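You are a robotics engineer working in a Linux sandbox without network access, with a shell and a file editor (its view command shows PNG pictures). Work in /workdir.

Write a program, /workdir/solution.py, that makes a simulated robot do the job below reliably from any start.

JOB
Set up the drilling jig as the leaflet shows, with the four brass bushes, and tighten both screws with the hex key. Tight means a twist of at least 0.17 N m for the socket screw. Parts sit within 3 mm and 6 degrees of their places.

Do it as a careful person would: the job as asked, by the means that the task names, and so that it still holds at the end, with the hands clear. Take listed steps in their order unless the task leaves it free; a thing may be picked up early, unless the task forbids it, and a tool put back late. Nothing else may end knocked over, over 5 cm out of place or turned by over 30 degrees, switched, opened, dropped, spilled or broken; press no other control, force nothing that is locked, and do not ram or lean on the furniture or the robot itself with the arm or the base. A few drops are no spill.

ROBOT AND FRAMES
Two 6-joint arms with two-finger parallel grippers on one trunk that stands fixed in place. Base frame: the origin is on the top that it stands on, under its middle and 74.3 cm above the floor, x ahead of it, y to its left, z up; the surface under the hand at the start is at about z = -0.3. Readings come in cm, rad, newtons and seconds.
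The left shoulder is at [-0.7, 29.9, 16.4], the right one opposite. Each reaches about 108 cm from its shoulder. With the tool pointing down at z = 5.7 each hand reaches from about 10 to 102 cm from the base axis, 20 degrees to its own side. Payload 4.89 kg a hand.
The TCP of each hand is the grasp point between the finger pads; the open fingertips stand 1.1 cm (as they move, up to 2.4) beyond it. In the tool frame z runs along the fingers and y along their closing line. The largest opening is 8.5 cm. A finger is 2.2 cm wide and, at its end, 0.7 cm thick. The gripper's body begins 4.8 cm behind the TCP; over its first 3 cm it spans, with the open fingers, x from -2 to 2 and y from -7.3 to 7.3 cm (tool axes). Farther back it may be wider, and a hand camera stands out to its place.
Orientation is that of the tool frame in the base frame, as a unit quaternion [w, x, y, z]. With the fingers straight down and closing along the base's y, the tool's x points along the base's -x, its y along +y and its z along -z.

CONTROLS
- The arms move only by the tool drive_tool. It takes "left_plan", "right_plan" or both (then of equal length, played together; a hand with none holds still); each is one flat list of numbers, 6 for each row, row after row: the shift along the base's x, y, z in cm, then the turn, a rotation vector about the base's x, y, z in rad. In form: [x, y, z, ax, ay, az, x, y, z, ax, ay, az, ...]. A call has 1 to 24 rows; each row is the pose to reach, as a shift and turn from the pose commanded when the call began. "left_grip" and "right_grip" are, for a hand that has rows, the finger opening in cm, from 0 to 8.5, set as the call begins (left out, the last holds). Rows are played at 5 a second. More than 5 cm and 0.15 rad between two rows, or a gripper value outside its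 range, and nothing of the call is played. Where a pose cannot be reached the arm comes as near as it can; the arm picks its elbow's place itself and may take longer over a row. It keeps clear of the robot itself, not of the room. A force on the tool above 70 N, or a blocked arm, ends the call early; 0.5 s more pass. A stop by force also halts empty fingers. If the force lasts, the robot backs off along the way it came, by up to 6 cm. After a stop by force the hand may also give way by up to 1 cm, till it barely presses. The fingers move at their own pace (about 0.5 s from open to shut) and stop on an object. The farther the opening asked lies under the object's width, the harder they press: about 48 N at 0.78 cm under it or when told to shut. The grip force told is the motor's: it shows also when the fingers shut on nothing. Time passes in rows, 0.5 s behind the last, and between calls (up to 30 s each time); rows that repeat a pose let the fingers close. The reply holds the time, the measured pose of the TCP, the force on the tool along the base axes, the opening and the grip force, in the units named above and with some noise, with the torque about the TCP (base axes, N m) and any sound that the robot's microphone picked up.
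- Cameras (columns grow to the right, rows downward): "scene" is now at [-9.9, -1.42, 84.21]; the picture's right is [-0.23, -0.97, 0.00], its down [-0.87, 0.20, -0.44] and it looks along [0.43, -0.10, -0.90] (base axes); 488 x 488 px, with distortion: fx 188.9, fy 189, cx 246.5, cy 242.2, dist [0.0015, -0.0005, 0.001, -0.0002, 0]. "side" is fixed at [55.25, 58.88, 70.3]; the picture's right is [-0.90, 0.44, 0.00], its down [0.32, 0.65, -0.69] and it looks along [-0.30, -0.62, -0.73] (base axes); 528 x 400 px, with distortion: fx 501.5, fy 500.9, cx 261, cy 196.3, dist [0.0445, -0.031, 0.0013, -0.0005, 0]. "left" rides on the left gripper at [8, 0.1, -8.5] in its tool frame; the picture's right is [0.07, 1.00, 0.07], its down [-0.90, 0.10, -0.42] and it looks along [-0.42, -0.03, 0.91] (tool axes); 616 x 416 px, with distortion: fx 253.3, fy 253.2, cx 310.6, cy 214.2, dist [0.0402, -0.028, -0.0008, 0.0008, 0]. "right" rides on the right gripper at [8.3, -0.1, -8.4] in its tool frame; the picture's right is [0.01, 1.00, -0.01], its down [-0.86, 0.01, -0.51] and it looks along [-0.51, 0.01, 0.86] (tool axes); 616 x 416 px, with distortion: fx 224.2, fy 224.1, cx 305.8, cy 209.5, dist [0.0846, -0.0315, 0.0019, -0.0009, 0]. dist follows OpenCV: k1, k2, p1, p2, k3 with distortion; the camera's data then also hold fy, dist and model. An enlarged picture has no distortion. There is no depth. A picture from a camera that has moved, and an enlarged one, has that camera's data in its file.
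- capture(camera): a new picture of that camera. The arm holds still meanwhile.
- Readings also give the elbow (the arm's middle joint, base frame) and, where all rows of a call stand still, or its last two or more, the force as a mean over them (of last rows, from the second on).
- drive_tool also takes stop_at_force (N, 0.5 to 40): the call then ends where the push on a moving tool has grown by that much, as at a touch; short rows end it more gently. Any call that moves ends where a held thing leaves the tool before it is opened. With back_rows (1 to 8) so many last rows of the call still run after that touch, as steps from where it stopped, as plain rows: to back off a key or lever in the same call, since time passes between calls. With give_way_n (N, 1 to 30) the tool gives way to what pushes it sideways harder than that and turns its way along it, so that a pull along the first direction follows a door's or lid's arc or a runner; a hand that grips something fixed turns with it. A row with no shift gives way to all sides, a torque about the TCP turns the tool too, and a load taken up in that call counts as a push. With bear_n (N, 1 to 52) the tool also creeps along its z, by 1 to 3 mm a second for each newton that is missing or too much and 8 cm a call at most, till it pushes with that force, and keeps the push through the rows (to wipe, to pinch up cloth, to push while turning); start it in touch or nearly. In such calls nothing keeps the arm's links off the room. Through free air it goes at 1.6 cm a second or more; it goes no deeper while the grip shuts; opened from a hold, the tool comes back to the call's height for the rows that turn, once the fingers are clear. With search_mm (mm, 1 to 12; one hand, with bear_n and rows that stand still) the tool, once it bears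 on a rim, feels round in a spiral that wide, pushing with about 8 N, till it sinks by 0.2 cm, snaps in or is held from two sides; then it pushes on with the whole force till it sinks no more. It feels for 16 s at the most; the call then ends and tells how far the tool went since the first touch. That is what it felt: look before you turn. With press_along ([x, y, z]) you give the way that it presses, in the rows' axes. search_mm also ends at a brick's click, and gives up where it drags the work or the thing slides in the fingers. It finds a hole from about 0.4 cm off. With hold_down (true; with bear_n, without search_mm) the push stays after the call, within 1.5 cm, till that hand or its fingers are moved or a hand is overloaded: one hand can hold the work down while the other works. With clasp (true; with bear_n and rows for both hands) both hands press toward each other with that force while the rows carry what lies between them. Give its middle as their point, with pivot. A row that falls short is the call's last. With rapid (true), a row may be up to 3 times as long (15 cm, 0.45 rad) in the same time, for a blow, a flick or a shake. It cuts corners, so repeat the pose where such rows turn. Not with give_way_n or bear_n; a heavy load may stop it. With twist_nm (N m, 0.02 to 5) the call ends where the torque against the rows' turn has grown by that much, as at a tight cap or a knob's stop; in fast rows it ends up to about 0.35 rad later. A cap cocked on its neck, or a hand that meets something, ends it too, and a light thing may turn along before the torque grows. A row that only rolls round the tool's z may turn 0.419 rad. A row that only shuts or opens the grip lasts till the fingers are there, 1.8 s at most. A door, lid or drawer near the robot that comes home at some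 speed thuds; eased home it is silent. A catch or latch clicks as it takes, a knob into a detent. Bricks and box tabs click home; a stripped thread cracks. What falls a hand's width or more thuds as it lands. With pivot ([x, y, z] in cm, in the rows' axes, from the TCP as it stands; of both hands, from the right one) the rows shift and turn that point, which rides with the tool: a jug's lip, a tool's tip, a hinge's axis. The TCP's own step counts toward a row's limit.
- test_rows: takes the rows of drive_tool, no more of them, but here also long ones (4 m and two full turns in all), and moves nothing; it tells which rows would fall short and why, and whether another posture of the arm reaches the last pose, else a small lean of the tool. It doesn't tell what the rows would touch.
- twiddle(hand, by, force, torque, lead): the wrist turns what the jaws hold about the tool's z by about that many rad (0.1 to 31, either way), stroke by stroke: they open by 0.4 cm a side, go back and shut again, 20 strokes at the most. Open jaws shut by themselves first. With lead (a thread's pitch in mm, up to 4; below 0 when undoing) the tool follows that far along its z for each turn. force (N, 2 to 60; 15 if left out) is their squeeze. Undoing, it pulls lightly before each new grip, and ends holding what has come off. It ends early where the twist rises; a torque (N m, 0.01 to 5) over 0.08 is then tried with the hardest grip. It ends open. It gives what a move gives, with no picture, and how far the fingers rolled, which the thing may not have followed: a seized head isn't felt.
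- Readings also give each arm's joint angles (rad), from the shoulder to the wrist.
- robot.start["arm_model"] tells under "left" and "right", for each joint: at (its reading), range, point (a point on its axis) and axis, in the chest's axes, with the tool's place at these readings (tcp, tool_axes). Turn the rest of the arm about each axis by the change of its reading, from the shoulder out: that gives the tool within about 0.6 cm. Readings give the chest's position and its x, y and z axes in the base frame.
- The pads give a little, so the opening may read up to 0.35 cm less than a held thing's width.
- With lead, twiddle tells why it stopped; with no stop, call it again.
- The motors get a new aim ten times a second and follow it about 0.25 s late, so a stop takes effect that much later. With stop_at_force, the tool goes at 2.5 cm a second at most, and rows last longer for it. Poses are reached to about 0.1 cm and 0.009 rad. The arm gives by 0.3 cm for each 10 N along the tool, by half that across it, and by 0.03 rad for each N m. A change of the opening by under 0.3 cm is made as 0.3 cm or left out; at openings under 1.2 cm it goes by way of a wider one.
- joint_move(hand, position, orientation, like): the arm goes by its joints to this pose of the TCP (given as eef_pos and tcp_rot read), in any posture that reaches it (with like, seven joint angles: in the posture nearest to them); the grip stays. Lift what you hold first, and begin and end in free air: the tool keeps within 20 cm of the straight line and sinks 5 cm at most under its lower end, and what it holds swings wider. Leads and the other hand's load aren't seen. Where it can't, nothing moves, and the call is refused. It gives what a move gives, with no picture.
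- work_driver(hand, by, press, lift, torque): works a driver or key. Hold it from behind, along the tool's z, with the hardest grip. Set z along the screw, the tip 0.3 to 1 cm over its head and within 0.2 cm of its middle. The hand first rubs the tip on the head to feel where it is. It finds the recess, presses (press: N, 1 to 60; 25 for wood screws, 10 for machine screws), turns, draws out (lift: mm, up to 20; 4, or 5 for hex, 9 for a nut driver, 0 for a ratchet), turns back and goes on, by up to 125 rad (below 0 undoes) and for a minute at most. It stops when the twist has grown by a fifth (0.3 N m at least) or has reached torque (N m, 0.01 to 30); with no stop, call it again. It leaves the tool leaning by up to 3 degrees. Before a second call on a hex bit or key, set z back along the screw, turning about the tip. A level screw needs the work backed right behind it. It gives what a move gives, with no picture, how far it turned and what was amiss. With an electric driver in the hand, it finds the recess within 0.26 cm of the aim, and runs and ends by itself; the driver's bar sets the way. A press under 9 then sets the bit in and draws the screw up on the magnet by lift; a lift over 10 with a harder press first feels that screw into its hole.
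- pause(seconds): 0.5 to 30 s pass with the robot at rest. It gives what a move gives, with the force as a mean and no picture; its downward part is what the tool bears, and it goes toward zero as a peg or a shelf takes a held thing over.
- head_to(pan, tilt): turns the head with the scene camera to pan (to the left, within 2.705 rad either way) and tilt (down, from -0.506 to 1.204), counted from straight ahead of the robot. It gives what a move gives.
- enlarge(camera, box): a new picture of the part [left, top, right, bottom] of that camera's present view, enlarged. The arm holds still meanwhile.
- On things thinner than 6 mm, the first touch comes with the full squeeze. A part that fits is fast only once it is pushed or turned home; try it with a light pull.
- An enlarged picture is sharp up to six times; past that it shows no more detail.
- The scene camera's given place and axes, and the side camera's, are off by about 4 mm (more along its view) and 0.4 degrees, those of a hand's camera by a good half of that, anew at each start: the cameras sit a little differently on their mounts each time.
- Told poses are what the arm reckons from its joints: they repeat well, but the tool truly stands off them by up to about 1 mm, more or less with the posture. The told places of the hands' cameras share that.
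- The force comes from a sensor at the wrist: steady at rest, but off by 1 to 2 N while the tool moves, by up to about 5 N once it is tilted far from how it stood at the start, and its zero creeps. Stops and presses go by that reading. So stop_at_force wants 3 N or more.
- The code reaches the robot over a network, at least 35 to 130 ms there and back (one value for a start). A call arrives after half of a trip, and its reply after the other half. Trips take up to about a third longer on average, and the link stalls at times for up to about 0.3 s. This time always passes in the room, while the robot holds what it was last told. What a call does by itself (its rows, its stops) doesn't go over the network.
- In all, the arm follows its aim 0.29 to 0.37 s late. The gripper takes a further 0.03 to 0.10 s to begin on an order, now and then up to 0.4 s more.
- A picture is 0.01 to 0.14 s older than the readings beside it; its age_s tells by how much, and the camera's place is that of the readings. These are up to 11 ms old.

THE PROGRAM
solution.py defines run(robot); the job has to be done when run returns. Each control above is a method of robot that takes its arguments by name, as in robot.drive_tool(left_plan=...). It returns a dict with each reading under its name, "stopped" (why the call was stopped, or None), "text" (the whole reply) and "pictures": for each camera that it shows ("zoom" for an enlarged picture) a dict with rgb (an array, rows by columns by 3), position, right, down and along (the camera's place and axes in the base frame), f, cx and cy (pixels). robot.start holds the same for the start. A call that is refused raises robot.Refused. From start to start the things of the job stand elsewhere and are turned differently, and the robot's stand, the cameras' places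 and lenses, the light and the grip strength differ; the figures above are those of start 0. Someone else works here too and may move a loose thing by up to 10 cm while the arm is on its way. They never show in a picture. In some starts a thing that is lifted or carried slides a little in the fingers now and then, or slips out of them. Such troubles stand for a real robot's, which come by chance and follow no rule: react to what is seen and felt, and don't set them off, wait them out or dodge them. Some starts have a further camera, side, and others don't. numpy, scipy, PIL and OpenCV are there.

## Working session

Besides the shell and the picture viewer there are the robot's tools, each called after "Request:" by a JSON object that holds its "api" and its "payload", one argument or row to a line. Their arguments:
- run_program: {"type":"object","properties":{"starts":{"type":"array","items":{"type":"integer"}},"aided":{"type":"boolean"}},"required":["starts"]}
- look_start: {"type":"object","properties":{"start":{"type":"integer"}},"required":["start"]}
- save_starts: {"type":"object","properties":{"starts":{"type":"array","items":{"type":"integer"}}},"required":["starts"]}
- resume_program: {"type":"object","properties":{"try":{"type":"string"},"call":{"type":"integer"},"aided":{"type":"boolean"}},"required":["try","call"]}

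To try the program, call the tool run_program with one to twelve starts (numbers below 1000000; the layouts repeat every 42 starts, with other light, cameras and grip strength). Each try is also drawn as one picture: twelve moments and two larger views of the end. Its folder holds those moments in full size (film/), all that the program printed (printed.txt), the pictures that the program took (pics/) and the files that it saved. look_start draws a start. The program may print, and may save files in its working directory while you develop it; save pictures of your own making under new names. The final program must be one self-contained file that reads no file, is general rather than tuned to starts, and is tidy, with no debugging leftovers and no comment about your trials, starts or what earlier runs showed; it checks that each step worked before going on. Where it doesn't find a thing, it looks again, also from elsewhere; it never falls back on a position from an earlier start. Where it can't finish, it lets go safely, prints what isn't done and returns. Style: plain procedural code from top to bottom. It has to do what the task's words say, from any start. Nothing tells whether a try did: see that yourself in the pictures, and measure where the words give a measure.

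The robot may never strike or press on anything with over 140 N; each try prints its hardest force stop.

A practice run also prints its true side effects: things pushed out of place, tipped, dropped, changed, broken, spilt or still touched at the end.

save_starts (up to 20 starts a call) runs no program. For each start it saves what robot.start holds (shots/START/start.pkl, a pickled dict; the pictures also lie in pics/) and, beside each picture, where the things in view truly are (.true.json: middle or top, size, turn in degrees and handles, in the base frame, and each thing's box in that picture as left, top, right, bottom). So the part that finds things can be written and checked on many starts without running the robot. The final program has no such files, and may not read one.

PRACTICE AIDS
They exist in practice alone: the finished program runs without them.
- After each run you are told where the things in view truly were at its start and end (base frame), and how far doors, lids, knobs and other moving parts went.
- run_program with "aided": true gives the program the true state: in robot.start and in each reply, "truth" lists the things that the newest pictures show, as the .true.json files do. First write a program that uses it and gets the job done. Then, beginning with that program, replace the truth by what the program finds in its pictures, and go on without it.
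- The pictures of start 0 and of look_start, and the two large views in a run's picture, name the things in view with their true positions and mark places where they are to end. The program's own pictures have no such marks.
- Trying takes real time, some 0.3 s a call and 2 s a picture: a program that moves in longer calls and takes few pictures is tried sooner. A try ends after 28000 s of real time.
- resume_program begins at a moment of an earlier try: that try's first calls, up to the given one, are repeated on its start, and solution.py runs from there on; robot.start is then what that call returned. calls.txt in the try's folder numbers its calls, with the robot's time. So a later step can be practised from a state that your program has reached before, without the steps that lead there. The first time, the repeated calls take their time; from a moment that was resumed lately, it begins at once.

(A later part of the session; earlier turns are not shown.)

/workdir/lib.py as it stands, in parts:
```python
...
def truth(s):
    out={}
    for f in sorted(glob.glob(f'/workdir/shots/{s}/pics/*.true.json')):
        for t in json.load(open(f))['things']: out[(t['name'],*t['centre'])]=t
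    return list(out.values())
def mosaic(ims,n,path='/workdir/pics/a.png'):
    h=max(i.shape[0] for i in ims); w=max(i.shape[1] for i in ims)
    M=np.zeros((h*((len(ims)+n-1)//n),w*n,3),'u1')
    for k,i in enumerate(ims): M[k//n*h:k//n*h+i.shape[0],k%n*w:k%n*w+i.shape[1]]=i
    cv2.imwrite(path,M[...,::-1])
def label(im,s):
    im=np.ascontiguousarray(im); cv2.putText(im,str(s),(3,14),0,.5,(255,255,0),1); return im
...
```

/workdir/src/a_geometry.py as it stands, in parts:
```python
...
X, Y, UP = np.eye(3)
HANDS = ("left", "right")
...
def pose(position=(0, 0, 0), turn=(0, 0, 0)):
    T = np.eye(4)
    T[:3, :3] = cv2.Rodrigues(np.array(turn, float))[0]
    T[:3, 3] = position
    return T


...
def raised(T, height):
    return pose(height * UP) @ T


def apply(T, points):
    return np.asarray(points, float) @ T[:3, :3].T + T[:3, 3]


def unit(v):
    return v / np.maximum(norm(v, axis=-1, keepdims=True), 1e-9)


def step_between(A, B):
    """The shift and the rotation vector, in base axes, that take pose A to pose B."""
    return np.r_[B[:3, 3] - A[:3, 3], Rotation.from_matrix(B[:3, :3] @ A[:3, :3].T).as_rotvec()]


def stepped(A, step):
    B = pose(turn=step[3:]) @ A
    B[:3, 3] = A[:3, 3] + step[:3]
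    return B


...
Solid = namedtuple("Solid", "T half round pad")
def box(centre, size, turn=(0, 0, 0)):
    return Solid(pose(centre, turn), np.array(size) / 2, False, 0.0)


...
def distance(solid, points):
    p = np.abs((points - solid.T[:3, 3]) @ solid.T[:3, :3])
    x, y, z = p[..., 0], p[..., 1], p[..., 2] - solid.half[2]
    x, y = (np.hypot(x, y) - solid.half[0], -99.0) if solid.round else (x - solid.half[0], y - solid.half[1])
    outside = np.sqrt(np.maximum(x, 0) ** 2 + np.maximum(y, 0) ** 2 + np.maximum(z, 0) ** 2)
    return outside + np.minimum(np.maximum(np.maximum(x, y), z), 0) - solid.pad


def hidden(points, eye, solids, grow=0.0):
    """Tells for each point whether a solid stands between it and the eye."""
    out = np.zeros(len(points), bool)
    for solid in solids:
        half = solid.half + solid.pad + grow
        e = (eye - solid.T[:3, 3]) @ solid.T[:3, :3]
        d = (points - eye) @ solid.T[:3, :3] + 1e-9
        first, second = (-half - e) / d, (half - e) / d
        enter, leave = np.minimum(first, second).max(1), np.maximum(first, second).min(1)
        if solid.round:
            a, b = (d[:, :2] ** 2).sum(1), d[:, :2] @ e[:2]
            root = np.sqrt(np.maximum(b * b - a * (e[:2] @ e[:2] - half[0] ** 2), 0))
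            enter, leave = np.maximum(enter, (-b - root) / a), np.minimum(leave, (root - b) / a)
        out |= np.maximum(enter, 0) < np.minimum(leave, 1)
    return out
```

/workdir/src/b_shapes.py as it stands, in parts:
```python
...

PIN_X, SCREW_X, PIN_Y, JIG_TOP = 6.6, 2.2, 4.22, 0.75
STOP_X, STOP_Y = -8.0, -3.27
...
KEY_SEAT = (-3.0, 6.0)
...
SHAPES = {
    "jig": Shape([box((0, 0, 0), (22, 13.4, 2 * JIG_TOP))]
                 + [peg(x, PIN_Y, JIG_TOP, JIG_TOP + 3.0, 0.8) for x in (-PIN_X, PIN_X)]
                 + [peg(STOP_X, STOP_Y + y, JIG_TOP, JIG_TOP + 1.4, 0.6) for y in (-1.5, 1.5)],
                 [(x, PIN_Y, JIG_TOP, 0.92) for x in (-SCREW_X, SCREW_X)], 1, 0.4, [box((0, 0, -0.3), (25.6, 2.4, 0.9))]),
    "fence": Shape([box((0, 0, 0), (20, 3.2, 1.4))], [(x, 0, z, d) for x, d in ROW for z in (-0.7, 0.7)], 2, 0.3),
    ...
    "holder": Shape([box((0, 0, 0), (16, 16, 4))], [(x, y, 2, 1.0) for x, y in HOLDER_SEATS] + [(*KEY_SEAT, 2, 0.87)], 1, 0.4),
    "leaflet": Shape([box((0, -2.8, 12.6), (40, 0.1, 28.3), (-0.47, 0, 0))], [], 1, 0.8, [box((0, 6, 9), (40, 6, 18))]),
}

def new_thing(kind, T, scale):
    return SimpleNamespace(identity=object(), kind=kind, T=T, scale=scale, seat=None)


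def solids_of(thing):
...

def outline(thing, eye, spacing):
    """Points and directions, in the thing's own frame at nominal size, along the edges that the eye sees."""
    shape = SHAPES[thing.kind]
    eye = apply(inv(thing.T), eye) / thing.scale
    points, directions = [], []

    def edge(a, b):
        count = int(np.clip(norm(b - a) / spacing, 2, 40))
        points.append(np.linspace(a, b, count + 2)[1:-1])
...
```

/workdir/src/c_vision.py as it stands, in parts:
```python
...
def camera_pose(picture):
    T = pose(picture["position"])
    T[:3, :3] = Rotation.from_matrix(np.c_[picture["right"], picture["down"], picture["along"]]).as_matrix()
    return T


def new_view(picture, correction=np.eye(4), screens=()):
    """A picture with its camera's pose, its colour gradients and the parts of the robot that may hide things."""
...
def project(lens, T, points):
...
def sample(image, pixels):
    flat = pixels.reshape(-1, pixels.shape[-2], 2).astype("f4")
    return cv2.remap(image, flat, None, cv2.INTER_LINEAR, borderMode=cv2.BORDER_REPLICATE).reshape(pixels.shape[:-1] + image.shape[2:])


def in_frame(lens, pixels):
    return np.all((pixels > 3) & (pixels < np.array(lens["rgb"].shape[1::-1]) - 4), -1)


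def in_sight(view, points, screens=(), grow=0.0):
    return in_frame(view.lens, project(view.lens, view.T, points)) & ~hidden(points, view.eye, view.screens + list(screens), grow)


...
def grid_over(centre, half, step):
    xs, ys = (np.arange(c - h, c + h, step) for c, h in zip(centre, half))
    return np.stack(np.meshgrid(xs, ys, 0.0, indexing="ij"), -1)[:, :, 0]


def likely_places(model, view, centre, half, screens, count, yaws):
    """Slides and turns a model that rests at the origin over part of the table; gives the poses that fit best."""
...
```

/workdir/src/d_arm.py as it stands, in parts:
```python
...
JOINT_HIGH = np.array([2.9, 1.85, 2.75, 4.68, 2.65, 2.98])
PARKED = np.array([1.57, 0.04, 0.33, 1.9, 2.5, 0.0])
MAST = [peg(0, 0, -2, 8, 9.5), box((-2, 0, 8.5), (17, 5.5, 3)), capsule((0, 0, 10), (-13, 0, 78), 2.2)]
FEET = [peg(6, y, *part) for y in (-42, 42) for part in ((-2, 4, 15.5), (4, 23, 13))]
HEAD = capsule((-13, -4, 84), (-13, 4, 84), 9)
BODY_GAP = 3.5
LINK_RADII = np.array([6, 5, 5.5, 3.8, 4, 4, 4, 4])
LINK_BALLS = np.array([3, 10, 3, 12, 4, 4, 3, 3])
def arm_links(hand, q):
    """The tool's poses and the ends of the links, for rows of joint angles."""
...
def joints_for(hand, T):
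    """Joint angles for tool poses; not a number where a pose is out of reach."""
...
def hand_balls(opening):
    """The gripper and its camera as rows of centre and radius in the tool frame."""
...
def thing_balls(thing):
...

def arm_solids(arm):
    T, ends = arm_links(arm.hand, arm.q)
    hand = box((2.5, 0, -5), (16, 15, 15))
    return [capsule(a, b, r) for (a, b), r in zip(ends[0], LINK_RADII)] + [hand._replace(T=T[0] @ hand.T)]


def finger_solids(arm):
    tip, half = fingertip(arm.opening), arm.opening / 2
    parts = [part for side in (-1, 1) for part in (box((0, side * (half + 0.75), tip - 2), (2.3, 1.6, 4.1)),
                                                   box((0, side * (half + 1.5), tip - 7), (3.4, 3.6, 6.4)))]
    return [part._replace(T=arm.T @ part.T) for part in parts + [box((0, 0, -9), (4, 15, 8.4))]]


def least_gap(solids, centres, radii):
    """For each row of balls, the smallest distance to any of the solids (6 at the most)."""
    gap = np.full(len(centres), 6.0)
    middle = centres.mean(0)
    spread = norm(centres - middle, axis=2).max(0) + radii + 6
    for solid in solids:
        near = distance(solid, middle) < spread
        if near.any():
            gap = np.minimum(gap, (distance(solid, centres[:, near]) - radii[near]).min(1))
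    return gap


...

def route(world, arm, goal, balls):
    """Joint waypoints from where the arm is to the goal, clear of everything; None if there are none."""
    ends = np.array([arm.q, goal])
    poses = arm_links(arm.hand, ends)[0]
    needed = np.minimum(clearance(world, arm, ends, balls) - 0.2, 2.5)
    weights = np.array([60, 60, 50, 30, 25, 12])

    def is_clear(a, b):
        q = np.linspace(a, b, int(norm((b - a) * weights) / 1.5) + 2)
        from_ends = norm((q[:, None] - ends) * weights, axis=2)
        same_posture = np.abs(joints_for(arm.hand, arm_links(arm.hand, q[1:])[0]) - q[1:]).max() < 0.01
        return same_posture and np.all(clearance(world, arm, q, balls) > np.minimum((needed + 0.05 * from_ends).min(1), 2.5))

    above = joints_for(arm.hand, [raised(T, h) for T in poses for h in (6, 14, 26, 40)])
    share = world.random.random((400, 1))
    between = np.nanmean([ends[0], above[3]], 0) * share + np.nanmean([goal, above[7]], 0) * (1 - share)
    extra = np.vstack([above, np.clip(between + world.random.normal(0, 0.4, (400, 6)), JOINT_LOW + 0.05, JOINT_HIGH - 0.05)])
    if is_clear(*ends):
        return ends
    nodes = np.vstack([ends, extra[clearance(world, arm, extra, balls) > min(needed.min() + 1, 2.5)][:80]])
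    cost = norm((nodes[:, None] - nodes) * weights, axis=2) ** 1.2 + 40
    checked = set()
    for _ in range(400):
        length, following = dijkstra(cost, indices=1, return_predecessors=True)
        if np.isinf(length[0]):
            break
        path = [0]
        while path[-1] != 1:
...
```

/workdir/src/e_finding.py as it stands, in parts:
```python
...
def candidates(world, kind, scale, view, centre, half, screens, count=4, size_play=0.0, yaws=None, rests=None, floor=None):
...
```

View /workdir/pics/a.png

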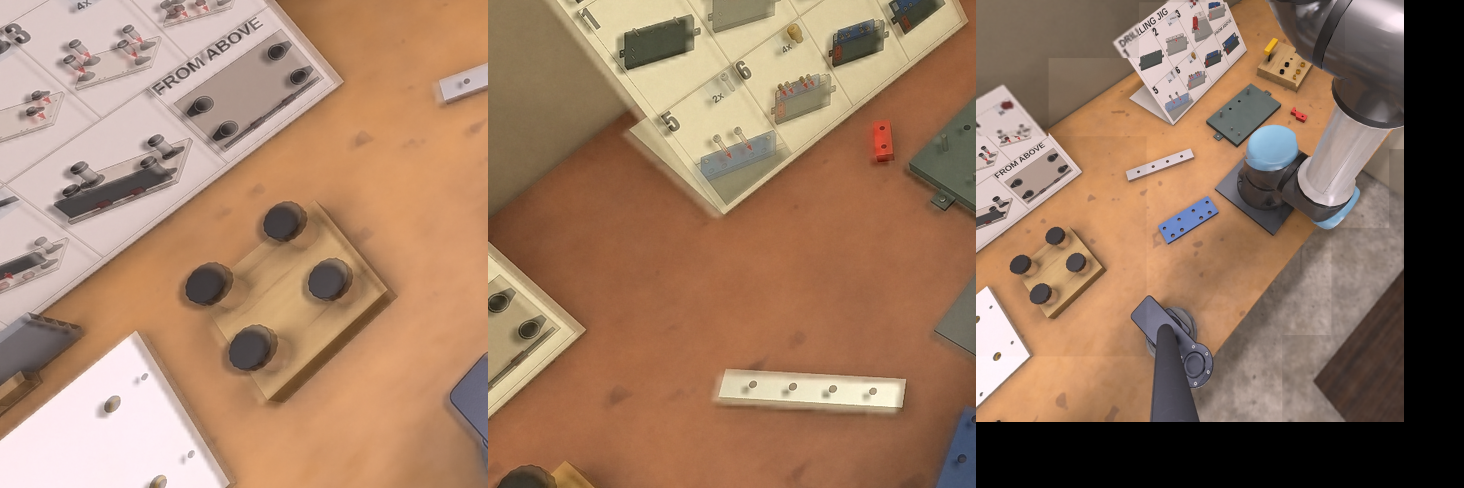

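```bash
cd /workdir && cat > t2.py <<'E'
from lib import *
for s in (0,1,2,3,4,5,22,27,28,33,35,37):
  d=pickle.load(open(f'runs/009_start{s}/survey.pkl','rb')); st=pickle.load(open(f'shots/{s}/start.pkl','rb'))['pictures']['scene']
  for p in [d['wide'][0]]+([d['wide'][1],st] if s==37 else []):
    o=[]
    for t in d['tiles']:
      T=camera_pose(t); u,v=np.meshgrid(np.arange(488),np.arange(488)); P=apply(T,1e3*np.dstack([(u-t['cx'])/t['f'],(v-t['cy'])/t['f'],1+0*u]))
      a=sample(p['rgb'],project(p,camera_pose(p),P)).mean(2); o.append(norm(np.array(cv2.phaseCorrelate(cv2.GaussianBlur(a,(0,0),1),cv2.GaussianBlur(t['rgb'].mean(2),(0,0),2),cv2.createHanningWindow((488,488),6))[0])))
    print(s,np.round(o,1),d['start']['head pan, tilt'])
d=pickle.load(open(f'runs/009_start37/survey.pkl','rb'))
t=[t for t in truth(37) if t['name']=='jig fence'][0]; print(t)
for k,p in enumerate(d['tiles']+d['wide']):
    if in_frame(p,project(p,camera_pose(p),t['centre'])):
        f=candidates(SimpleNamespace(floor=t['foot_top_z'][0]),'fence',t['size'][0]/20,new_view(p),np.array(t['centre']),(5,5),[],rests=1)[0]; print(k,f.T[:3,3],f.match,p['f'],p['cx'],p['cy'])
E
python3 t2.py
```

```text
0 [0.7 0.6 1.9 0.8 0.2 2.  0.7 0.6] [-0.229, 1.115]
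1 [1.  0.8 0.7 0.8 0.4 0.9 0.6 0.6] [-0.012, 1.134]
2 [1.9 1.5 0.9 0.7 0.6 1.8 1.7 0.9] [-0.81, 0.993]
3 [0.9 0.9 0.7 0.6 0.7 0.6 0.8 0.7] [0.316, 0.967]
4 [0.7 0.7 0.6 1.6 0.4 0.6 0.8 0.5] [0.243, 1.126]
5 [1.8 2.5 0.7 0.8 0.4 1.8 1.8 0.6] [0.209, 1.168]
22 [0.7 0.8 0.8 0.6 0.6 0.6 0.7 0.8] [-0.867, 0.984]
27 [0.8 0.7 1.7 0.8 0.6 0.6 2.6 0.7] [-0.349, 1.173]
28 [1.1 0.8 0.8 0.8 0.6 0.7 1.7 0.7] [-0.052, 1.136]
33 [0.9 1.  0.9 0.9 0.4 0.7 1.8 0.8] [0.265, 0.939]
35 [1.  0.9 0.9 0.9 0.6 1.8 0.8 0.7] [0.124, 0.983]
37 [0.5 2.5 1.6 0.8 1.7 2.5 1.7 0.9] [-1.014, 1.016]
37 [32.8 15.6 10.7  8.5 45.3 11.  10.1 10.4] [-1.014, 1.016]
37 [199.8   0.7   2.    0.8 158.2 248.    1.7   0.9] [-1.014, 1.016]
{'name': 'jig fence', 'centre': [22.5, -20.0, 0.3], 'size': [19.1, 3.1, 1.3], 'yaw': -151.0, 'tilt': 0, 'foot_top_z': [-0.4, 1.0], 'box': [205, 170, 211, 182]}
2 [ 23.27 -20.3    0.27] 0.9631578947368421 784.7 282.8 64.4
3 [ 23.3  -20.29   0.27] 0.953125 536.9 419.1 -86.5
6 [ 23.26 -20.3    0.26] 0.9428571428571428 845.1 542.8 215.8
8 [ 23.51 -20.34   0.27] 0.963963963963964 230.1 244.0 245.9
9 [ 23.37 -20.19   0.27] 0.9722222222222222 230.1 244.0 245.9
10 [ 22.67 -18.82   0.27] 0.8205128205128205 230.1 244.0 245.9
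```

```bash
cd /workdir && python3 - <<'E'
s=open('/workdir/src/b_shapes.py').read()
s=s.replace("""[], 1, 0.8, [box((0, 6, 9), (40, 6, 18))]),""","""[], 1, 0.8,
                     [box((0, -2.8, 12.6), (41.6, 1.2, 30), (-0.47, 0, 0)), box((0, 6, 9), (41.6, 7, 18)), box((0, 0, 0), (41, 19, 0.2))]),""")
open('/workdir/src/b_shapes.py','w').write(s)
s=open('/workdir/src/a_geometry.py').read()
s=s.replace("half = solid.half + solid.pad + grow","half = solid.half + solid.pad * np.array([1, 1, 0.6]) + grow")
open('/workdir/src/a_geometry.py','w').write(s)
s=open('/workdir/src/d_arm.py').read()
a=s.index("def least_gap"); b=s.index("def route")
s=s[:a]+'''def gaps_to(solids, centres, radii):
    """For rows of balls, the distance of each from the nearest solid (6 at the most)."""
    gaps = np.full(centres.shape[:2], 6.0)
    middle = centres.mean(0)
    spread = norm(centres - middle, axis=2).max(0) + radii + 6
    for solid in solids:
        near = distance(solid, middle) < spread
        if near.any():
            gaps[:, near] = np.minimum(gaps[:, near], distance(solid, centres[:, near]) - radii[near])
    return gaps


def clearance(world, arm, q, balls, spare=(), close_work=False):
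    """For each row of joint angles, how far the arm and the balls that ride on its tool keep off everything.

    The other arm is taken as parked. In close work a small gap at the fingertips counts as a large one.
    """
    result = np.full(len(q), -9.0)
    valid = ~np.isnan(q[:, 0])
    if not valid.any():
        return result
    T, ends = arm_links(arm.hand, q[valid])
    links = np.concatenate([np.linspace(ends[:, k, 0], ends[:, k, 1], n, axis=1) for k, n in enumerate(LINK_BALLS)], 1)
    centres = np.concatenate([links, balls[:, :3] @ T[:, :3, :3].transpose(0, 2, 1) + T[:, None, :3, 3]], 1)
    radii = np.r_[np.repeat(LINK_RADII, LINK_BALLS), balls[:, 3]]
    link = np.repeat(np.arange(9), [*LINK_BALLS, len(balls)])
    outer, large = link >= 3, radii > 1.2
    weight = np.where(close_work & ~large, 6, 1)
    parked = arm_solids(HANDS[arm.hand == "left"], PARKED)
    gaps = [gaps_to(world.room + solids_around(world, arm.held, *spare), centres, radii) * weight,
            (centres[:, :, 2] - radii - world.floor) * weight ** 2,
            3 * (gaps_to(FEET, centres[:, outer], radii[outer]) - BODY_GAP),
            3 * (gaps_to(MAST + [HEAD] + parked, centres, radii) - BODY_GAP)]
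    for near, far, gap in ((link <= 1, large & (link >= 5), 4), (link == 3, large & (link >= 7), 2.5)):
        apart = norm(centres[:, near, None] - centres[:, None, far], axis=3) - radii[near, None] - radii[far]
        gaps.append(3 * (apart.min(1) - gap))
    result[valid] = np.hstack(gaps).min(1)
    return result


'''+s[b:]
s=s.replace('''def arm_solids(arm):
    T, ends = arm_links(arm.hand, arm.q)''','''def arm_solids(hand, q):
    T, ends = arm_links(hand, q)''')
s=s.replace("    weights = np.array([60, 60, 50, 30, 25, 12])\n","").replace("* weights","* JOINT_LEVERS").replace("PARKED = np","JOINT_LEVERS = np.array([60, 60, 50, 30, 25, 12])\nPARKED = np")
s=s.replace('''    above = joints_for(arm.hand, [raised''','''    if is_clear(*ends):
        return ends
    above = joints_for(arm.hand, [raised''').replace('''    if is_clear(*ends):
        return ends
    nodes =''','''    nodes =''')
open('/workdir/src/d_arm.py','w').write(s)
s=open('/workdir/src/b_shapes.py').read()
s=s.replace('''def outline(''','''def solids_around(world, *spare):
    return [solid for thing in world.things if thing not in spare for solid in solids_of(thing)]


def seat_pose(seat):
    return seat.support.T @ pose(seat.support.scale * np.array(seat.place))


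def outline(''')
s=s.replace('''PIN_X, SCREW_X, PIN_Y, JIG_TOP =''','''# Where a thing belongs: its place in the frame of the support, and how far it slides down to get there.
Seat = namedtuple("Seat", "support place depth")

PIN_X, SCREW_X, PIN_Y, JIG_TOP =''')
open('/workdir/src/b_shapes.py','w').write(s)
E
cat > src/e_finding.py <<'E'
# ---------------------------------------------------------------- finding things in pictures

# How a thing can lie on a flat top, the usual way first: the height of its middle, and its turn.
RESTS = {"jig": [(0.75, 0 * X)], "holder": [(2.0, 0 * X)], "leaflet": [(0.0, 0 * X)], "plate": [(0.6, 0 * X)],
         "fence": [(0.7, 0 * X), (1.6, np.pi / 2 * X)], "stop": [(0.8, 0 * X), (1.1, np.pi / 2 * Y)],
         "screw": [(0.51, 1.47 * Y)], "key": [(0.65, 1.5 * X)],
         "bush": [(0.8, np.pi / 2 * Y), (1.15, 0 * X), (1.15, np.pi * Y)]}


def merit(thing):
    return thing.match * min(thing.seen + 0.5, 1)


def right_colour(thing, view):
    """Checks the colour inside the outline; a screw has to be greyer than the table on both sides."""
    inside = thing_balls(thing)
    if thing.kind == "screw":
        side = unit(np.cross(thing.T[:3, 2], thing.T[:3, 3] - view.eye))
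        tone = sample(view.tone, project(view.lens, view.T, inside[:, None, :3] + np.outer([-0.9, -0.2, -0.1, 0, 0.1, 0.2, 0.9], side)))
        grey = tone[..., 2] - tone[..., 0]
        return np.median(grey[:, 1:-1].mean(1, keepdims=True) - grey[:, [0, -1]], 0).min() > 0.03
    inside = inside[inside[:, 3] == inside[0, 3], :3]
    points = np.vstack([inside + 0.3 * side for side in (X, -X, Y, -Y, UP)])
    red, green, blue = np.median(sample(view.tone, project(view.lens, view.T, points)), 0)
    return {"plate": blue - red > 0.15, "stop": red - green > 0.3, "fence": abs(red - blue) < 0.35,
            "key": green - blue > 0.35, "bush": red - blue > 0.2 and green - blue > 0.1}.get(thing.kind, True)


def credible(thing, view):
    return merit(thing) > {"screw": 0.35, "key": 0.4, "bush": 0.5, "holder": 0.5}.get(thing.kind, 0.6) and right_colour(thing, view)


def matches(model, view, centre, half, screens, count=4, size_play=0.0, yaws=None):
    """The poses at which a resting model fits a picture, the best first."""
    shape = SHAPES[model.kind]
    if yaws is None:
        yaws = np.arange(0, 2 * np.pi, min(2 * shape.step / max(solid.half.max() for solid in shape.solids), 0.2))
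    found = [fit(new_thing(model.kind, T, model.scale), [view], [0.5, 0.5, 0.05, 0, 0, 0.08], screens, reach=1.5 * shape.step, size_play=size_play)
             for T in likely_places(model, view, centre, half, screens, count, yaws)]
    return sorted(found, key=merit, reverse=True)


def resting(kind, scale, level, way=0):
    height, turn = RESTS[kind][way]
    return new_thing(kind, pose((level + height * scale) * UP, turn), scale)


def apart(things, spacing):
    """Keeps, of things that lie closer together than the spacing, only the first."""
    kept = []
    for thing in things:
        if all(norm(thing.T[:3, 3] - other.T[:3, 3]) > spacing for other in kept):
            kept.append(thing)
    return kept


def seated(kind, seat):
    thing = new_thing(kind, seat_pose(seat), seat.support.scale)
    thing.seat = seat
    return thing


def key_seat(holder):
    return Seat(holder, (*KEY_SEAT, 4.0), 3.6)


def find(world, kind, view, centre, half, spare=()):
    """Things of this kind that lie on the table within the given part of a picture, the likeliest first."""
    screens = solids_around(world, *spare)
    count = 8 if kind in ("holder", "screw") else 4
    found = matches(resting(kind, world.scale, world.floor), view, centre, half, screens, count * (2 if max(half) > 30 else 1))
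    found = [thing for thing in found if credible(thing, view)]
    if kind == "holder":
        found.sort(key=lambda holder: not right_colour(seated("key", key_seat(holder)), view))
    return apart(found, 2.5)


def table_edge(world, views, heading):
    """A wall along the clearest straight change of colour, looking from the jig in the given direction."""
    best = 0, None
    for turn in np.arange(-0.2, 0.21, 0.02):
        frame = world.jig.T @ pose(-JIG_TOP * UP, (heading + turn) * UP)
        grid = apply(frame, grid_over((55, 0), (32, 45), 0.5)[:, ::4])
        jumps, counts = 0, 8
        for view in views:
            tone = sample(view.tone, project(view.lens, view.T, grid))
            seen = in_sight(view, grid.reshape(-1, 3), solids_around(world), 2).reshape(grid.shape[:2]) & (grid[..., 0] > -5)
            seen = seen[3:] & seen[:-3]
            jumps = jumps + (np.clip(tone[3:] - tone[:-3], -0.15, 0.15) * seen[..., None]).sum(1)
            counts = counts + seen.sum(1)
        score = norm(jumps - 0.7 * jumps.mean(1, keepdims=True), axis=1) / counts
        if score.max() > best[0]:
            best = score.max(), frame @ pose((23.75 + 0.5 * score.argmax() + 50) * X)
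    return Solid(best[1], np.array([50, 300, 300]), False, 0.0)


def clutter(world, view):
    """Boxes round whatever else stands on the table."""
    grid = grid_over((30, world.jig.T[1, 3]), (32, 110), 0.5)
    slope = np.hypot(*(norm(s, axis=2) for s in view.slopes))
    points = grid.reshape(-1, 3)
    open_table = in_sight(view, points, solids_around(world) + BASE_PLATES, 2) & (np.min([distance(s, points) for s in world.room], 0) > 3)
    marks = (sample(slope, project(view.lens, view.T, grid)) > 0.11) & open_table.reshape(grid.shape[:2])
    marks = cv2.morphologyEx(marks.astype("u1"), cv2.MORPH_CLOSE, np.ones((9, 9)))
    boxes = []
    for contour in cv2.findContours(marks, cv2.RETR_EXTERNAL, cv2.CHAIN_APPROX_SIMPLE)[0]:
        (j, i), (width, length), angle = cv2.minAreaRect(contour)
        if cv2.contourArea(contour) > 200:
            boxes.append(box(grid[0, 0] + (i / 2, j / 2, 0), (length / 2 + 1, width / 2 + 1, 24), -np.radians(angle) * UP))
    return boxes


E
python3 - <<'E'
s=open('/workdir/src/d_arm.py').read()
s=s.replace("HEAD = capsule","BASE_PLATES = [box((6, y, -0.5), (20, 20, 1)) for y in (-42, 42)]\nHEAD = capsule")
open('/workdir/src/d_arm.py','w').write(s)
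E
cat > t.py <<'E'
from lib import *
scr=MAST+FEET+[s for h in HANDS for s in arm_solids(h,PARKED)]
ims=[]
for s in (0,1,2,3,4,5,22,27,28,33,35,37):
    d=pickle.load(open(f'runs/009_start{s}/survey.pkl','rb')); L,c=pickle.load(open(f'runs/009_start{s}/st.pkl','rb')); v=new_view(L,screens=scr); wide=new_view(d['wide'][0],screens=scr)
    st=pickle.load(open(f'shots/{s}/start.pkl','rb')); first=new_view(st['pictures']['scene'],screens=MAST+FEET+[x for h in HANDS for x in arm_solids(h,np.delete(st[h+'_joint angles'],2))])
    w=pickle.load(open(f'runs/009_start{s}/w.pkl','rb')); w.things=[t for t in w.things if t.kind in('jig','leaflet')]; w.jig=w.things[-1]; w.scale=w.jig.scale
    for kind in ('holder','plate','fence','stop','screw'):
        F=find(w,kind,v,c,(32,64))[:1+(kind=='screw')]; w.things+=F
        if kind=='holder' and F: w.things.append(seated('key',key_seat(F[0])))
    w.room=[table_edge(w,[wide,first],a) for a in (0,np.pi/2)]; w.room+=clutter(w,wide)
    g=np.stack(np.meshgrid(np.arange(85,-15,-.5),np.arange(95,-130,-.5),-.4,indexing='ij'),-1)[:,:,0]
    im=sample(wide.rgb,project(wide.lens,wide.T,g))
    for x in w.room: im[abs(distance(x,g))<.3]=(255,0,0)
    for t in w.things:
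        for x in solids_of(t): im[abs(distance(x,g+.5*UP)-1)<.3]=(0,255,0)
    ims.append(label(im,s))
mosaic(ims,3)
E
python3 t.py
```

```text
(no output)
```

View /workdir/pics/a.png

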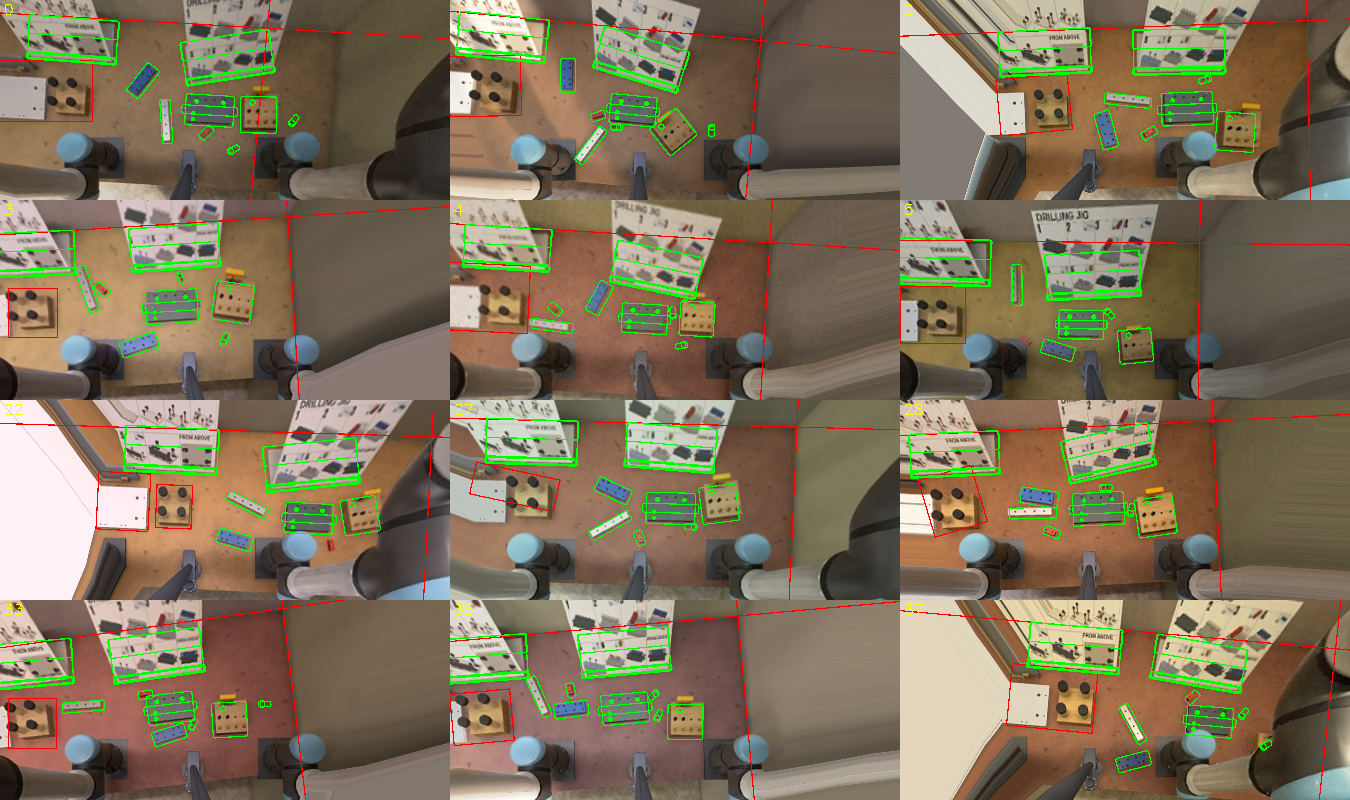

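```bash
cd /workdir && python3 - <<'E'
s=open('/workdir/src/e_finding.py').read()
s=s.replace("jumps, counts = 0, 8","jumps, counts = 0, 20")
s=s.replace("""        if score.max() > best[0]:
            best = score.max(), frame @ pose((23.75 + 0.5 * score.argmax() + 50) * X)
""","""        spans = apply(inv(frame), grid[:-3, 0])[:, 0] + 0.75
        score[spans < apply(inv(frame), [item.T[:3, 3] for item in world.things + FEET])[:, 0].max() + 4] = 0
        if score.max() >= best[0]:
            best = score.max(), frame @ pose((spans[score.argmax()] + 50) * X)
""")
open('/workdir/src/e_finding.py','w').write(s)
E
cat > src/f_moving.py <<'E'
# ---------------------------------------------------------------- moving

GIVE = 0.03  # cm that the arm yields along the tool for each newton


class Trouble(Exception):
    """A step did not go as expected; looking again and repeating it may help."""


def read(world, reply):
    for arm in world.arms:
        w, *xyz = reply[arm.hand + "_tcp_rot"]
        arm.T = pose(reply[arm.hand + "_eef_pos"], Rotation.from_quat([*xyz, w]).as_rotvec())
        arm.q = np.delete(reply[arm.hand + "_joint angles"], 2)
        arm.opening = min(reply[arm.hand + "_opening"], 8.5)
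        arm.force = np.array(reply[arm.hand + "_contact_force"])
        if arm.held:
            arm.held.T = arm.T @ arm.grip
    return reply


def plan_for(arm, poses):
    return {arm.hand + "_plan": np.concatenate([step_between(arm.T, T) for T in poses]).tolist()}


def drive(world, arm, poses, **options):
    return read(world, world.robot.drive_tool(**plan_for(arm, poses), **options))


def straight(A, B, stride=2.0):
    step = step_between(A, B)
    count = min(int(max(norm(step[:3]) / stride, norm(step[3:]) / 0.1)) + 1, 23)
    return [stepped(A, step * k / count) for k in range(1, count + 1)]


def follow(world, arm, poses):
    for first in range(0, len(poses), 23):
        part = poses[first:first + 23]
        verdict = world.robot.test_rows(**plan_for(arm, part))["text"]
        if "fall short" in verdict:
            raise Trouble(verdict)
        reply = drive(world, arm, part + part[-1:])
        if reply["stopped"] or norm(step_between(arm.T, part[-1])) > 1:
            raise Trouble(reply["stopped"] or "the arm fell short")


def shift_to(world, arm, T):
    follow(world, arm, straight(arm.T, T))


def feel_to(world, arm, T, force=8, stride=0.5):
    """Goes straight to a pose but stops at a touch; tells whether it got there."""
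    return not drive(world, arm, straight(arm.T, T, stride), stop_at_force=force)["stopped"]


def set_fingers(world, arm, opening):
    drive(world, arm, [arm.T] * 3, **{arm.hand + "_grip": float(np.clip(opening, 0, 8.5))})


def joint_rows(hand, waypoints):
    rows = []
    for a, b in zip(waypoints, waypoints[1:]):
        T = arm_links(hand, np.linspace(a, b, 31))[0]
        steps = np.array([step_between(A, B) for A, B in zip(T, T[1:])])
        count = int(30 * max(norm(steps[:, :3], axis=1).max() / 4, norm(steps[:, 3:], axis=1).max() / 0.125)) + 1
        rows += list(arm_links(hand, np.linspace(a, b, count + 1)[1:])[0])
    return rows


def load_balls(thing, grip):
    return thing_balls(new_thing(thing.kind, grip, thing.scale))


def tool_balls(arm):
    return np.vstack([hand_balls(arm.opening)] + ([load_balls(arm.held, arm.grip)] if arm.held else []))


def travel(world, arm, q):
    waypoints = None if np.isnan(q).any() else route(world, arm, q, tool_balls(arm))
    if waypoints is None:
        raise Trouble("no clear way for the arm")
    follow(world, arm, joint_rows(arm.hand, waypoints))


def fold_up(world, arm):
    """Takes an arm up over its own foot, before anything is known about the room."""
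    upright = np.array([arm.q[0], 0, 0.37, 0.37, np.pi / 2, arm.q[5]])
    inward = np.r_[max(arm.q[0], 0.2), upright[1:5], 0]
    folded = np.r_[max(arm.q[0], 0.7), PARKED[1:]]
    lifted = raised(arm.T, 8)
    follow(world, arm, straight(arm.T, lifted, 4) + straight(lifted, arm_links(arm.hand, upright)[0][0], 4)
           + joint_rows(arm.hand, [upright, inward, folded, PARKED]))


def park(world, *arms):
    for arm in arms:
        if np.abs(arm.q - PARKED).max() > 0.1:
            travel(world, arm, PARKED)


E
cat > src/g_looking.py <<'E'
# ---------------------------------------------------------------- looking

def scene_view(world, picture):
    robot = MAST + FEET + [solid for arm in world.arms for solid in arm_solids(arm.hand, arm.q)]
    return new_view(picture, screens=robot)


def sharp_picture(world, wide):
    """The middle of the table as one picture, put together from enlarged parts of the scene camera's view."""
    lens, size = wide.lens, np.array(wide.rgb.shape[1::-1])
    corners = np.clip(project(lens, wide.T, world.middle + [(x, y, 0) for x in (-32, 30) for y in (-58, 58)]), 0, size)
    tile = size * max(int(np.ceil(size[0] / 6)), int(lens["f"] * size[0] / 1000)) // size[0]
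    count = np.minimum(np.ceil(np.ptp(corners, axis=0) / tile - 0.3), size // tile).astype(int)
    first = np.clip((corners.min(0) + corners.max(0) - count * tile) / 2, 0, size - count * tile).astype(int)
    tiles = [[world.robot.enlarge(camera="scene", box=np.r_[first + tile * (i, j), first + tile * (i + 1, j + 1)].tolist())["pictures"]["zoom"]
              for i in range(count[0])] for j in range(count[1])]
    return dict(tiles[0][0], rgb=np.vstack([np.hstack([part["rgb"] for part in row]) for row in tiles]))


def hand_view(world, arm, centre=None, radius=99):
    """A picture from a hand's camera, enlarged round the given place."""
    size = np.array(arm.lens["rgb"].shape[1::-1])
    camera = arm.T @ arm.camera
    share = 1 if centre is None else max(2 * radius * arm.lens["f"] / max(apply(inv(camera), centre)[2], 5) / size[1], 1 / 5)
    if share > 0.9:
        picture = world.robot.capture(camera=arm.hand)["pictures"][arm.hand]
    else:
        corner = np.clip(project(arm.lens, camera, centre) - share * size / 2, 0, (1 - share) * size)
        picture = world.robot.enlarge(camera=arm.hand, box=np.r_[corner, corner + share * size].astype(int).tolist())["pictures"]["zoom"]
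    return new_view(picture, arm.mount, finger_solids(arm) + MAST + FEET)


def viewpoints(world, arm, targets, span, lean=0.5):
    """Clear postures in which the hand's camera faces a target from about the given distance, and its poses there."""
    turns = Rotation.from_euler("zxy", world.random.uniform(-1, 1, (len(targets), 3)) * [np.pi, lean, lean] + [0, 0, np.pi])
    poses = np.tile(np.eye(4), (len(targets), 1, 1))
    poses[:, :3, :3] = turns.as_matrix()
    poses[:, :3, 3] = targets - turns.apply(apply(arm.camera, np.outer(span * world.random.uniform(1, 1.3, len(targets)), (0, -0.1, 1))))
    q = joints_for(arm.hand, poses)
    clear = clearance(world, arm, q, tool_balls(arm)) > 3
    return q[clear], poses[clear] @ arm.camera


def good_viewpoints(world, arm, thing, span):
    q, cameras = viewpoints(world, arm, np.tile(thing.T[:3, 3], (500, 1)), span)
    points = thing_balls(thing)[:, :3]
    points = points[::len(points) // 20 + 1] + 0.7 * UP
    screens = solids_around(world, thing) + MAST + FEET
    screens = [solid for solid in screens if distance(solid, thing.T[:3, 3]) < span]
    shown = np.array([1 - hidden(points, camera[:3, 3], screens).mean() for camera in cameras[:120]])
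    good = np.flatnonzero(shown > max(0.8 * shown.max(initial=0), 0.3))
    return q[good], cameras[good]


def calibrate(world, arm):
    """Finds how the hand's camera sits on its mount by looking at one large thing from several sides.

    The first time, this also gives the size of the parts and the height of the table.
    """
    for thing in sorted((t for t in world.things if t.kind in ("jig", "plate", "fence", "holder") and not t.seat), key=lambda t: t is not world.jig):
        q, cameras = good_viewpoints(world, arm, thing, 24)
        if len(q) >= 15:
            break
    else:
        raise Trouble(f"the {arm.hand} hand reaches nothing to check its camera on")
    first = not any(other.calibrated for other in world.arms)
    sideways = cameras[:, :3, :3].reshape(-1, 9)
    visited, views = [np.argmin(norm(sideways - sideways.mean(0), axis=1))], []
    screens = solids_around(world, thing)
    arm.mount = np.eye(4)
    for _ in range(6):
        travel(world, arm, q[visited[-1]])
        views.append(hand_view(world, arm, thing.T[:3, 3], 12))
        if len(views) == 1:
            found = matches(resting(thing.kind, world.scale, world.floor), views[0], thing.T[:3, 3], (11, 11), screens, size_play=0.03)[0]
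            found.scale = world.scale
        found = fit(found, views, [0.5, 0.5, 0.4 if first else 0.03, 0, 0, 0.03], screens, reach=0.5, size_play=0.02 * first, mount_play=1)
        arm.mount = arm.mount @ found.mount
        for view in views:
            view.T = view.T @ found.mount
            view.eye = view.T[:3, 3]
        change = norm(sideways[:, None] - sideways[visited], axis=2)
        visited.append(np.argmax(change.min(1) - 3 * np.maximum(change[:, -1] - 1.3, 0)))
    if found.match < 0.6:
        raise Trouble(f"the {arm.hand} camera's pictures don't agree")
    thing.T, arm.calibrated = found.T, True
    if first:
        floor = found.T[2, 3] - RESTS[thing.kind][0][0] * found.scale
        for other in world.things:
            if other.kind != "leaflet":
                other.T, other.scale = other.T if other is thing else raised(other.T, floor - world.floor), found.scale
        world.scale, world.floor = found.scale, floor


def make_ready(world, arm):
    park(world, *(other for other in world.arms if other is not arm))
    world.arms.sort(key=lambda other: other is not arm)
    if not arm.calibrated:
        calibrate(world, arm)


def look_at(world, thing, span=20):
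    """Brings a hand's camera to where it sees the thing well, and tells which arm that is."""
    for arm in world.arms:
        q, _ = good_viewpoints(world, arm, thing, span)
        if len(q) >= 3:
            make_ready(world, arm)
            travel(world, arm, q[np.argmin(norm((q - arm.q) * JOINT_LEVERS, axis=1))])
            return arm
    raise Trouble(f"no hand can look at the {thing.kind}")


def move_thing(world, thing, T):
    thing.T = T
    for other in world.things:
        if other.seat and other.seat.support is thing and thing.kind == "holder":
            other.T = seat_pose(other.seat)


def add_thing(world, thing):
    world.things.append(thing)
    if thing.kind == "holder" and not any(other.kind == "key" for other in world.things):
        world.things.append(seated("key", key_seat(thing)))


def forget(world, thing):
    world.things = [other for other in world.things if other is not thing and not (other.seat and other.seat.support is thing)]


def refresh(world, view, things):
    """Checks in a picture that loose things are still where they were, and follows those that have been moved."""
    for thing in things:
        found = fit(thing, [view], [0.3, 0.3, 0.03, 0, 0, 0.05], solids_around(world, thing), reach=0.25)
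        if found.seen < 0.45 or norm(thing.T[:3, 3] - view.eye) > 38:
            continue
        if merit(found) < 0.8 or not credible(found, view):
            options = [found] + find(world, thing.kind, view, thing.T[:3, 3], (12, 12), [thing])[:1]
            found = max((option for option in options if credible(option, view)), key=merit, default=None)
        if found:
            move_thing(world, thing, found.T)
        else:
            forget(world, thing)


def loose_things(world, *kinds):
    held = [arm.held for arm in world.arms]
    return [t for t in world.things if t.kind not in ("jig", "leaflet") and not t.seat and t not in held and (not kinds or t.kind in kinds)]


def search_by_hand(world, kind):
    """Goes over the table with the hands' cameras, first where the scene camera can't see."""
    cells = grid_over(world.middle, (34, 66), 3).reshape(-1, 3) + (world.floor + 0.5) * UP
    screens = solids_around(world) + MAST + FEET + world.room
    cells = cells[np.min([distance(solid, cells) for solid in screens], 0) > 1]
    behind_leaflet = hidden(cells, world.overview.eye, [s for t in world.things if t.kind == "leaflet" for s in solids_of(t)])
    unseen = ~in_sight(world.overview, cells, solids_around(world), 1.5) & ~behind_leaflet
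    doubt = np.where(unseen, 1, 0.06) * np.exp(-(norm(cells - world.jig.T[:3, 3], axis=1) / 55) ** 4)
    for _ in range(14):
        options = []
        for rank, arm in enumerate(world.arms):
            q, cameras = viewpoints(world, arm, world.random.choice(cells, 200, p=doubt / doubt.sum()), 30)
            for posture, camera in zip(q[:25], cameras):
                pixels = project(arm.lens, camera, cells)
                shown = np.all(np.abs(pixels - (arm.lens["cx"], arm.lens["cy"] - 0.1 * arm.lens["f"])) < np.array([0.55, 0.33]) * arm.lens["f"], 1)
                shown[shown] = ~hidden(cells[shown], camera[:3, 3], screens, 0.5) & (norm(cells[shown] - camera[:3, 3], axis=1) < 45)
                options.append((doubt[shown].sum() / (1 + rank), arm, posture, shown))
        _, arm, posture, shown = max(options, key=lambda option: option[0])
        make_ready(world, arm)
        travel(world, arm, posture)
        view = hand_view(world, arm, apply(arm.T @ arm.camera, (0, -3, 30)), 14 if kind in ("screw", "bush", "stop") else 99)
        found = find(world, kind, view, cells[shown].mean(0), (26, 26))
        if found:
            return found[0]
        doubt[shown] *= 0.03
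    raise Trouble(f"no {kind} is to be seen")


def survey(world):
    """Finds the leaflets, the jig, the loose things and the walls with the scene camera."""
    at_start = scene_view(world, world.robot.start["pictures"]["scene"])
    for arm in world.arms:
        fold_up(world, arm)
    wide = scene_view(world, world.robot.capture(camera="scene")["pictures"]["scene"])
    world.middle = np.array([28, wide.eye[1] - wide.T[1, 2] * wide.eye[2] / wide.T[2, 2], 0])
    boards = [board for scale in (0.98, 1.04, 1.1) for board in
              matches(resting("leaflet", scale, world.floor), wide, world.middle + (28, 25, 0), (25, 85), [], 4, 0.03, np.arange(-2.2, -0.9, 0.06))]
    world.things = apart([board for board in sorted(boards, key=merit, reverse=True) if merit(board) > 0.7], 30)
    world.overview = scene_view(world, sharp_picture(world, wide))
    world.jig = max((jig for scale in (0.945, 1, 1.055) for jig in
                     matches(resting("jig", scale, world.floor), world.overview, world.middle, (24, 48), solids_around(world), 4, 0.03)), key=merit)
    if not credible(world.jig, world.overview):
        raise Trouble("the jig is not to be seen")
    world.scale = world.jig.scale
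    world.things.append(world.jig)
    for kind, count in (("holder", 1), ("plate", 1), ("fence", 1), ("stop", 1), ("screw", 2)):
        for thing in (find(world, kind, world.overview, world.middle, (32, 64))
                      or (kind != "screw") * find(world, kind, at_start, world.middle, (32, 64)))[:count]:
            add_thing(world, thing)
    world.room = [table_edge(world, [wide, at_start], heading) for heading in (0, np.pi / 2)]
    world.room += clutter(world, wide)


E
cat > src/z_run.py <<'E'
def new_world(robot):
    arms = [SimpleNamespace(hand=hand, lens=robot.start["pictures"][hand], mount=np.eye(4), calibrated=False, held=None) for hand in HANDS]
    world = SimpleNamespace(robot=robot, arms=arms, things=[], room=[], floor=-0.4, scale=1.0, random=np.random.default_rng(0))
    read(world, robot.start)
    for arm in arms:
        arm.camera = inv(arm.T) @ camera_pose(arm.lens)
    return world
E
cat > dev.py <<'E'


# ======== development wrapper (not part of the final program)
import pickle, time, traceback
np.set_printoptions(suppress=True,precision=2,linewidth=220)
G=globals(); NPIC=[0]; CALLS=[0]; W=[None]
def brief(a):
    if isinstance(a,SimpleNamespace):
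        if hasattr(a,'kind'): return f"<{a.kind} {a.T[:3,3]} yaw {np.degrees(np.arctan2(a.T[1,0],a.T[0,0])):.1f} tilt {np.degrees(np.arccos(np.clip(a.T[2,2],-1,1))):.1f}"+(f" m{a.match:.2f} s{a.seen:.2f}" if hasattr(a,'match') else '')+">"
        return getattr(a,'hand','')
    if isinstance(a,Seat): return f"seat({a.support.kind},{np.array(a.place)})"
    if isinstance(a,(list,tuple)): return '['+' '.join(brief(x) for x in a[:4])+']'
    if isinstance(a,np.ndarray): return f"{a[:3,3]}z{a[:3,2]}" if a.shape==(4,4) else str(a) if a.size<8 else 'arr'
    if isinstance(a,float): return f'{a:.2f}'
    return '' if isinstance(a,dict) else str(a)[:40]
def log(*a): print(f'[{CALLS[0]}]',*a)
def traced(name):
    if name not in G: return
    f=G[name]
    def g(*a,**k):
        try: r=f(*a,**k)
        except Trouble as e: log(name,*[brief(x) for x in a],'TROUBLE',str(e)[:200]); raise
        log(name,*[brief(x) for x in a],'->',brief(r)); return r
    G[name]=g
class Spy:
    def __init__(s,r): s.r=r; s.start=r.start; s.Refused=r.Refused; s.truth=[]
    def __getattr__(s,n):
        def f(**k):
            r=getattr(s.r,n)(**k); CALLS[0]+=1
            if r.get('pictures'): NPIC[0]+=1; s.truth=r.get('truth',[])
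            extra={a:b for a,b in r.items() if a not in s.start}
            if n in('work_driver','twiddle') or (n=='drive_tool' and (r['stopped'] or 'bear_n' in k)):
                h=k.get('hand') or ('left' if 'left_plan' in k else 'right')
                log('  *',n,{a:b for a,b in k.items() if 'plan' not in a},'t',r['t'],r['stopped'],extra,r[h+'_eef_pos'],'F',r[h+'_contact_force'],'M',r[h+'_torque'],r[h+'_opening'])
            return r
        return f
def overlay(view,things,name):
    im=view.rgb.copy()
    for t in things:
        p,_=outline(t,view.eye,.1)
        for u in project(view.lens,view.T,apply(t.T,p*t.scale)): cv2.circle(im,(int(round(u[0])),int(round(u[1]))),0,(0,255,0),-1)
    cv2.imwrite(f'v{CALLS[0]:03d}_{name}.png',im[...,::-1])
def save_world(world,name):
    d=dict(vars(world)); d['robot']=None; o=d.get('overview')
    if o: d['overview']=SimpleNamespace(**{k:v for k,v in vars(o).items() if k not in('tone','slopes')})
    pickle.dump(SimpleNamespace(**d),open(name+'.pkl','wb'))
_hv=hand_view
def hand_view(world,arm,*a,**k):
    v=_hv(world,arm,*a,**k)
    pickle.dump(dict(lens=v.lens,mount=arm.mount,arm={k:getattr(arm,k) for k in('hand','T','opening')},things=[(t.kind,t.T,t.scale,t is arm.held) for t in world.things],floor=world.floor,truth=world.robot.truth),open(f'v{CALLS[0]:03d}.pkl','wb'))
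    return v
for n in 'find look_at search_by_hand forget choose_grasp pick measure_grip line_up lower release confirm tighten install set_down attempt calibrate'.split(): traced(n)
E
cat > exp/e6.py <<'E'
def run(robot):
    robot=Spy(robot); w=new_world(robot); survey(w); log('scale',w.scale,brief(w.jig))
    cv2.imwrite('over.png',w.overview.rgb[...,::-1])
    pickle.dump(dict(things=[(t.kind,t.T,t.scale) for t in w.things],room=[tuple(s) for s in w.room]),open('world.pkl','wb'))
    for arm in list(w.arms):
        try:
            make_ready(w,arm); log(arm.hand,'mount',step_between(np.eye(4),arm.mount)*[1,1,1,100,100,100],'scale %.4f floor %.3f'%(w.scale,w.floor),brief(w.jig))
            set_fingers(w,arm,0)
            T=[w.jig.T@pose((0,0,.75*w.scale+2.42+4),a*UP)@pose(turn=np.pi*Y) for a in np.arange(0,6.2,.5)]; q=joints_for(arm.hand,T); c=clearance(w,arm,q,hand_balls(0))
            if c.max()<1: continue
            k=np.argmax(c); travel(w,arm,q[k]); shift_to(w,arm,raised(T[k],-3.4)); f0=arm.force; feel_to(w,arm,raised(T[k],-4.6),4,.06); log('touch: above',arm.T[2,3]-T[k][2,3]+4,arm.force-f0); shift_to(w,arm,T[k])
        except Trouble as e: log('TROUBLE',e)
    for kind,n in (('holder',1),('plate',1),('fence',1),('stop',1),('screw',2)):
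        while len(loose_things(w,kind))<n: add_thing(w,search_by_hand(w,kind))
E
cat src/*.py dev.py exp/e6.py > solution.py; python3 -c "import ast;ast.parse(open('solution.py').read())"
```

```text
(no output)
```

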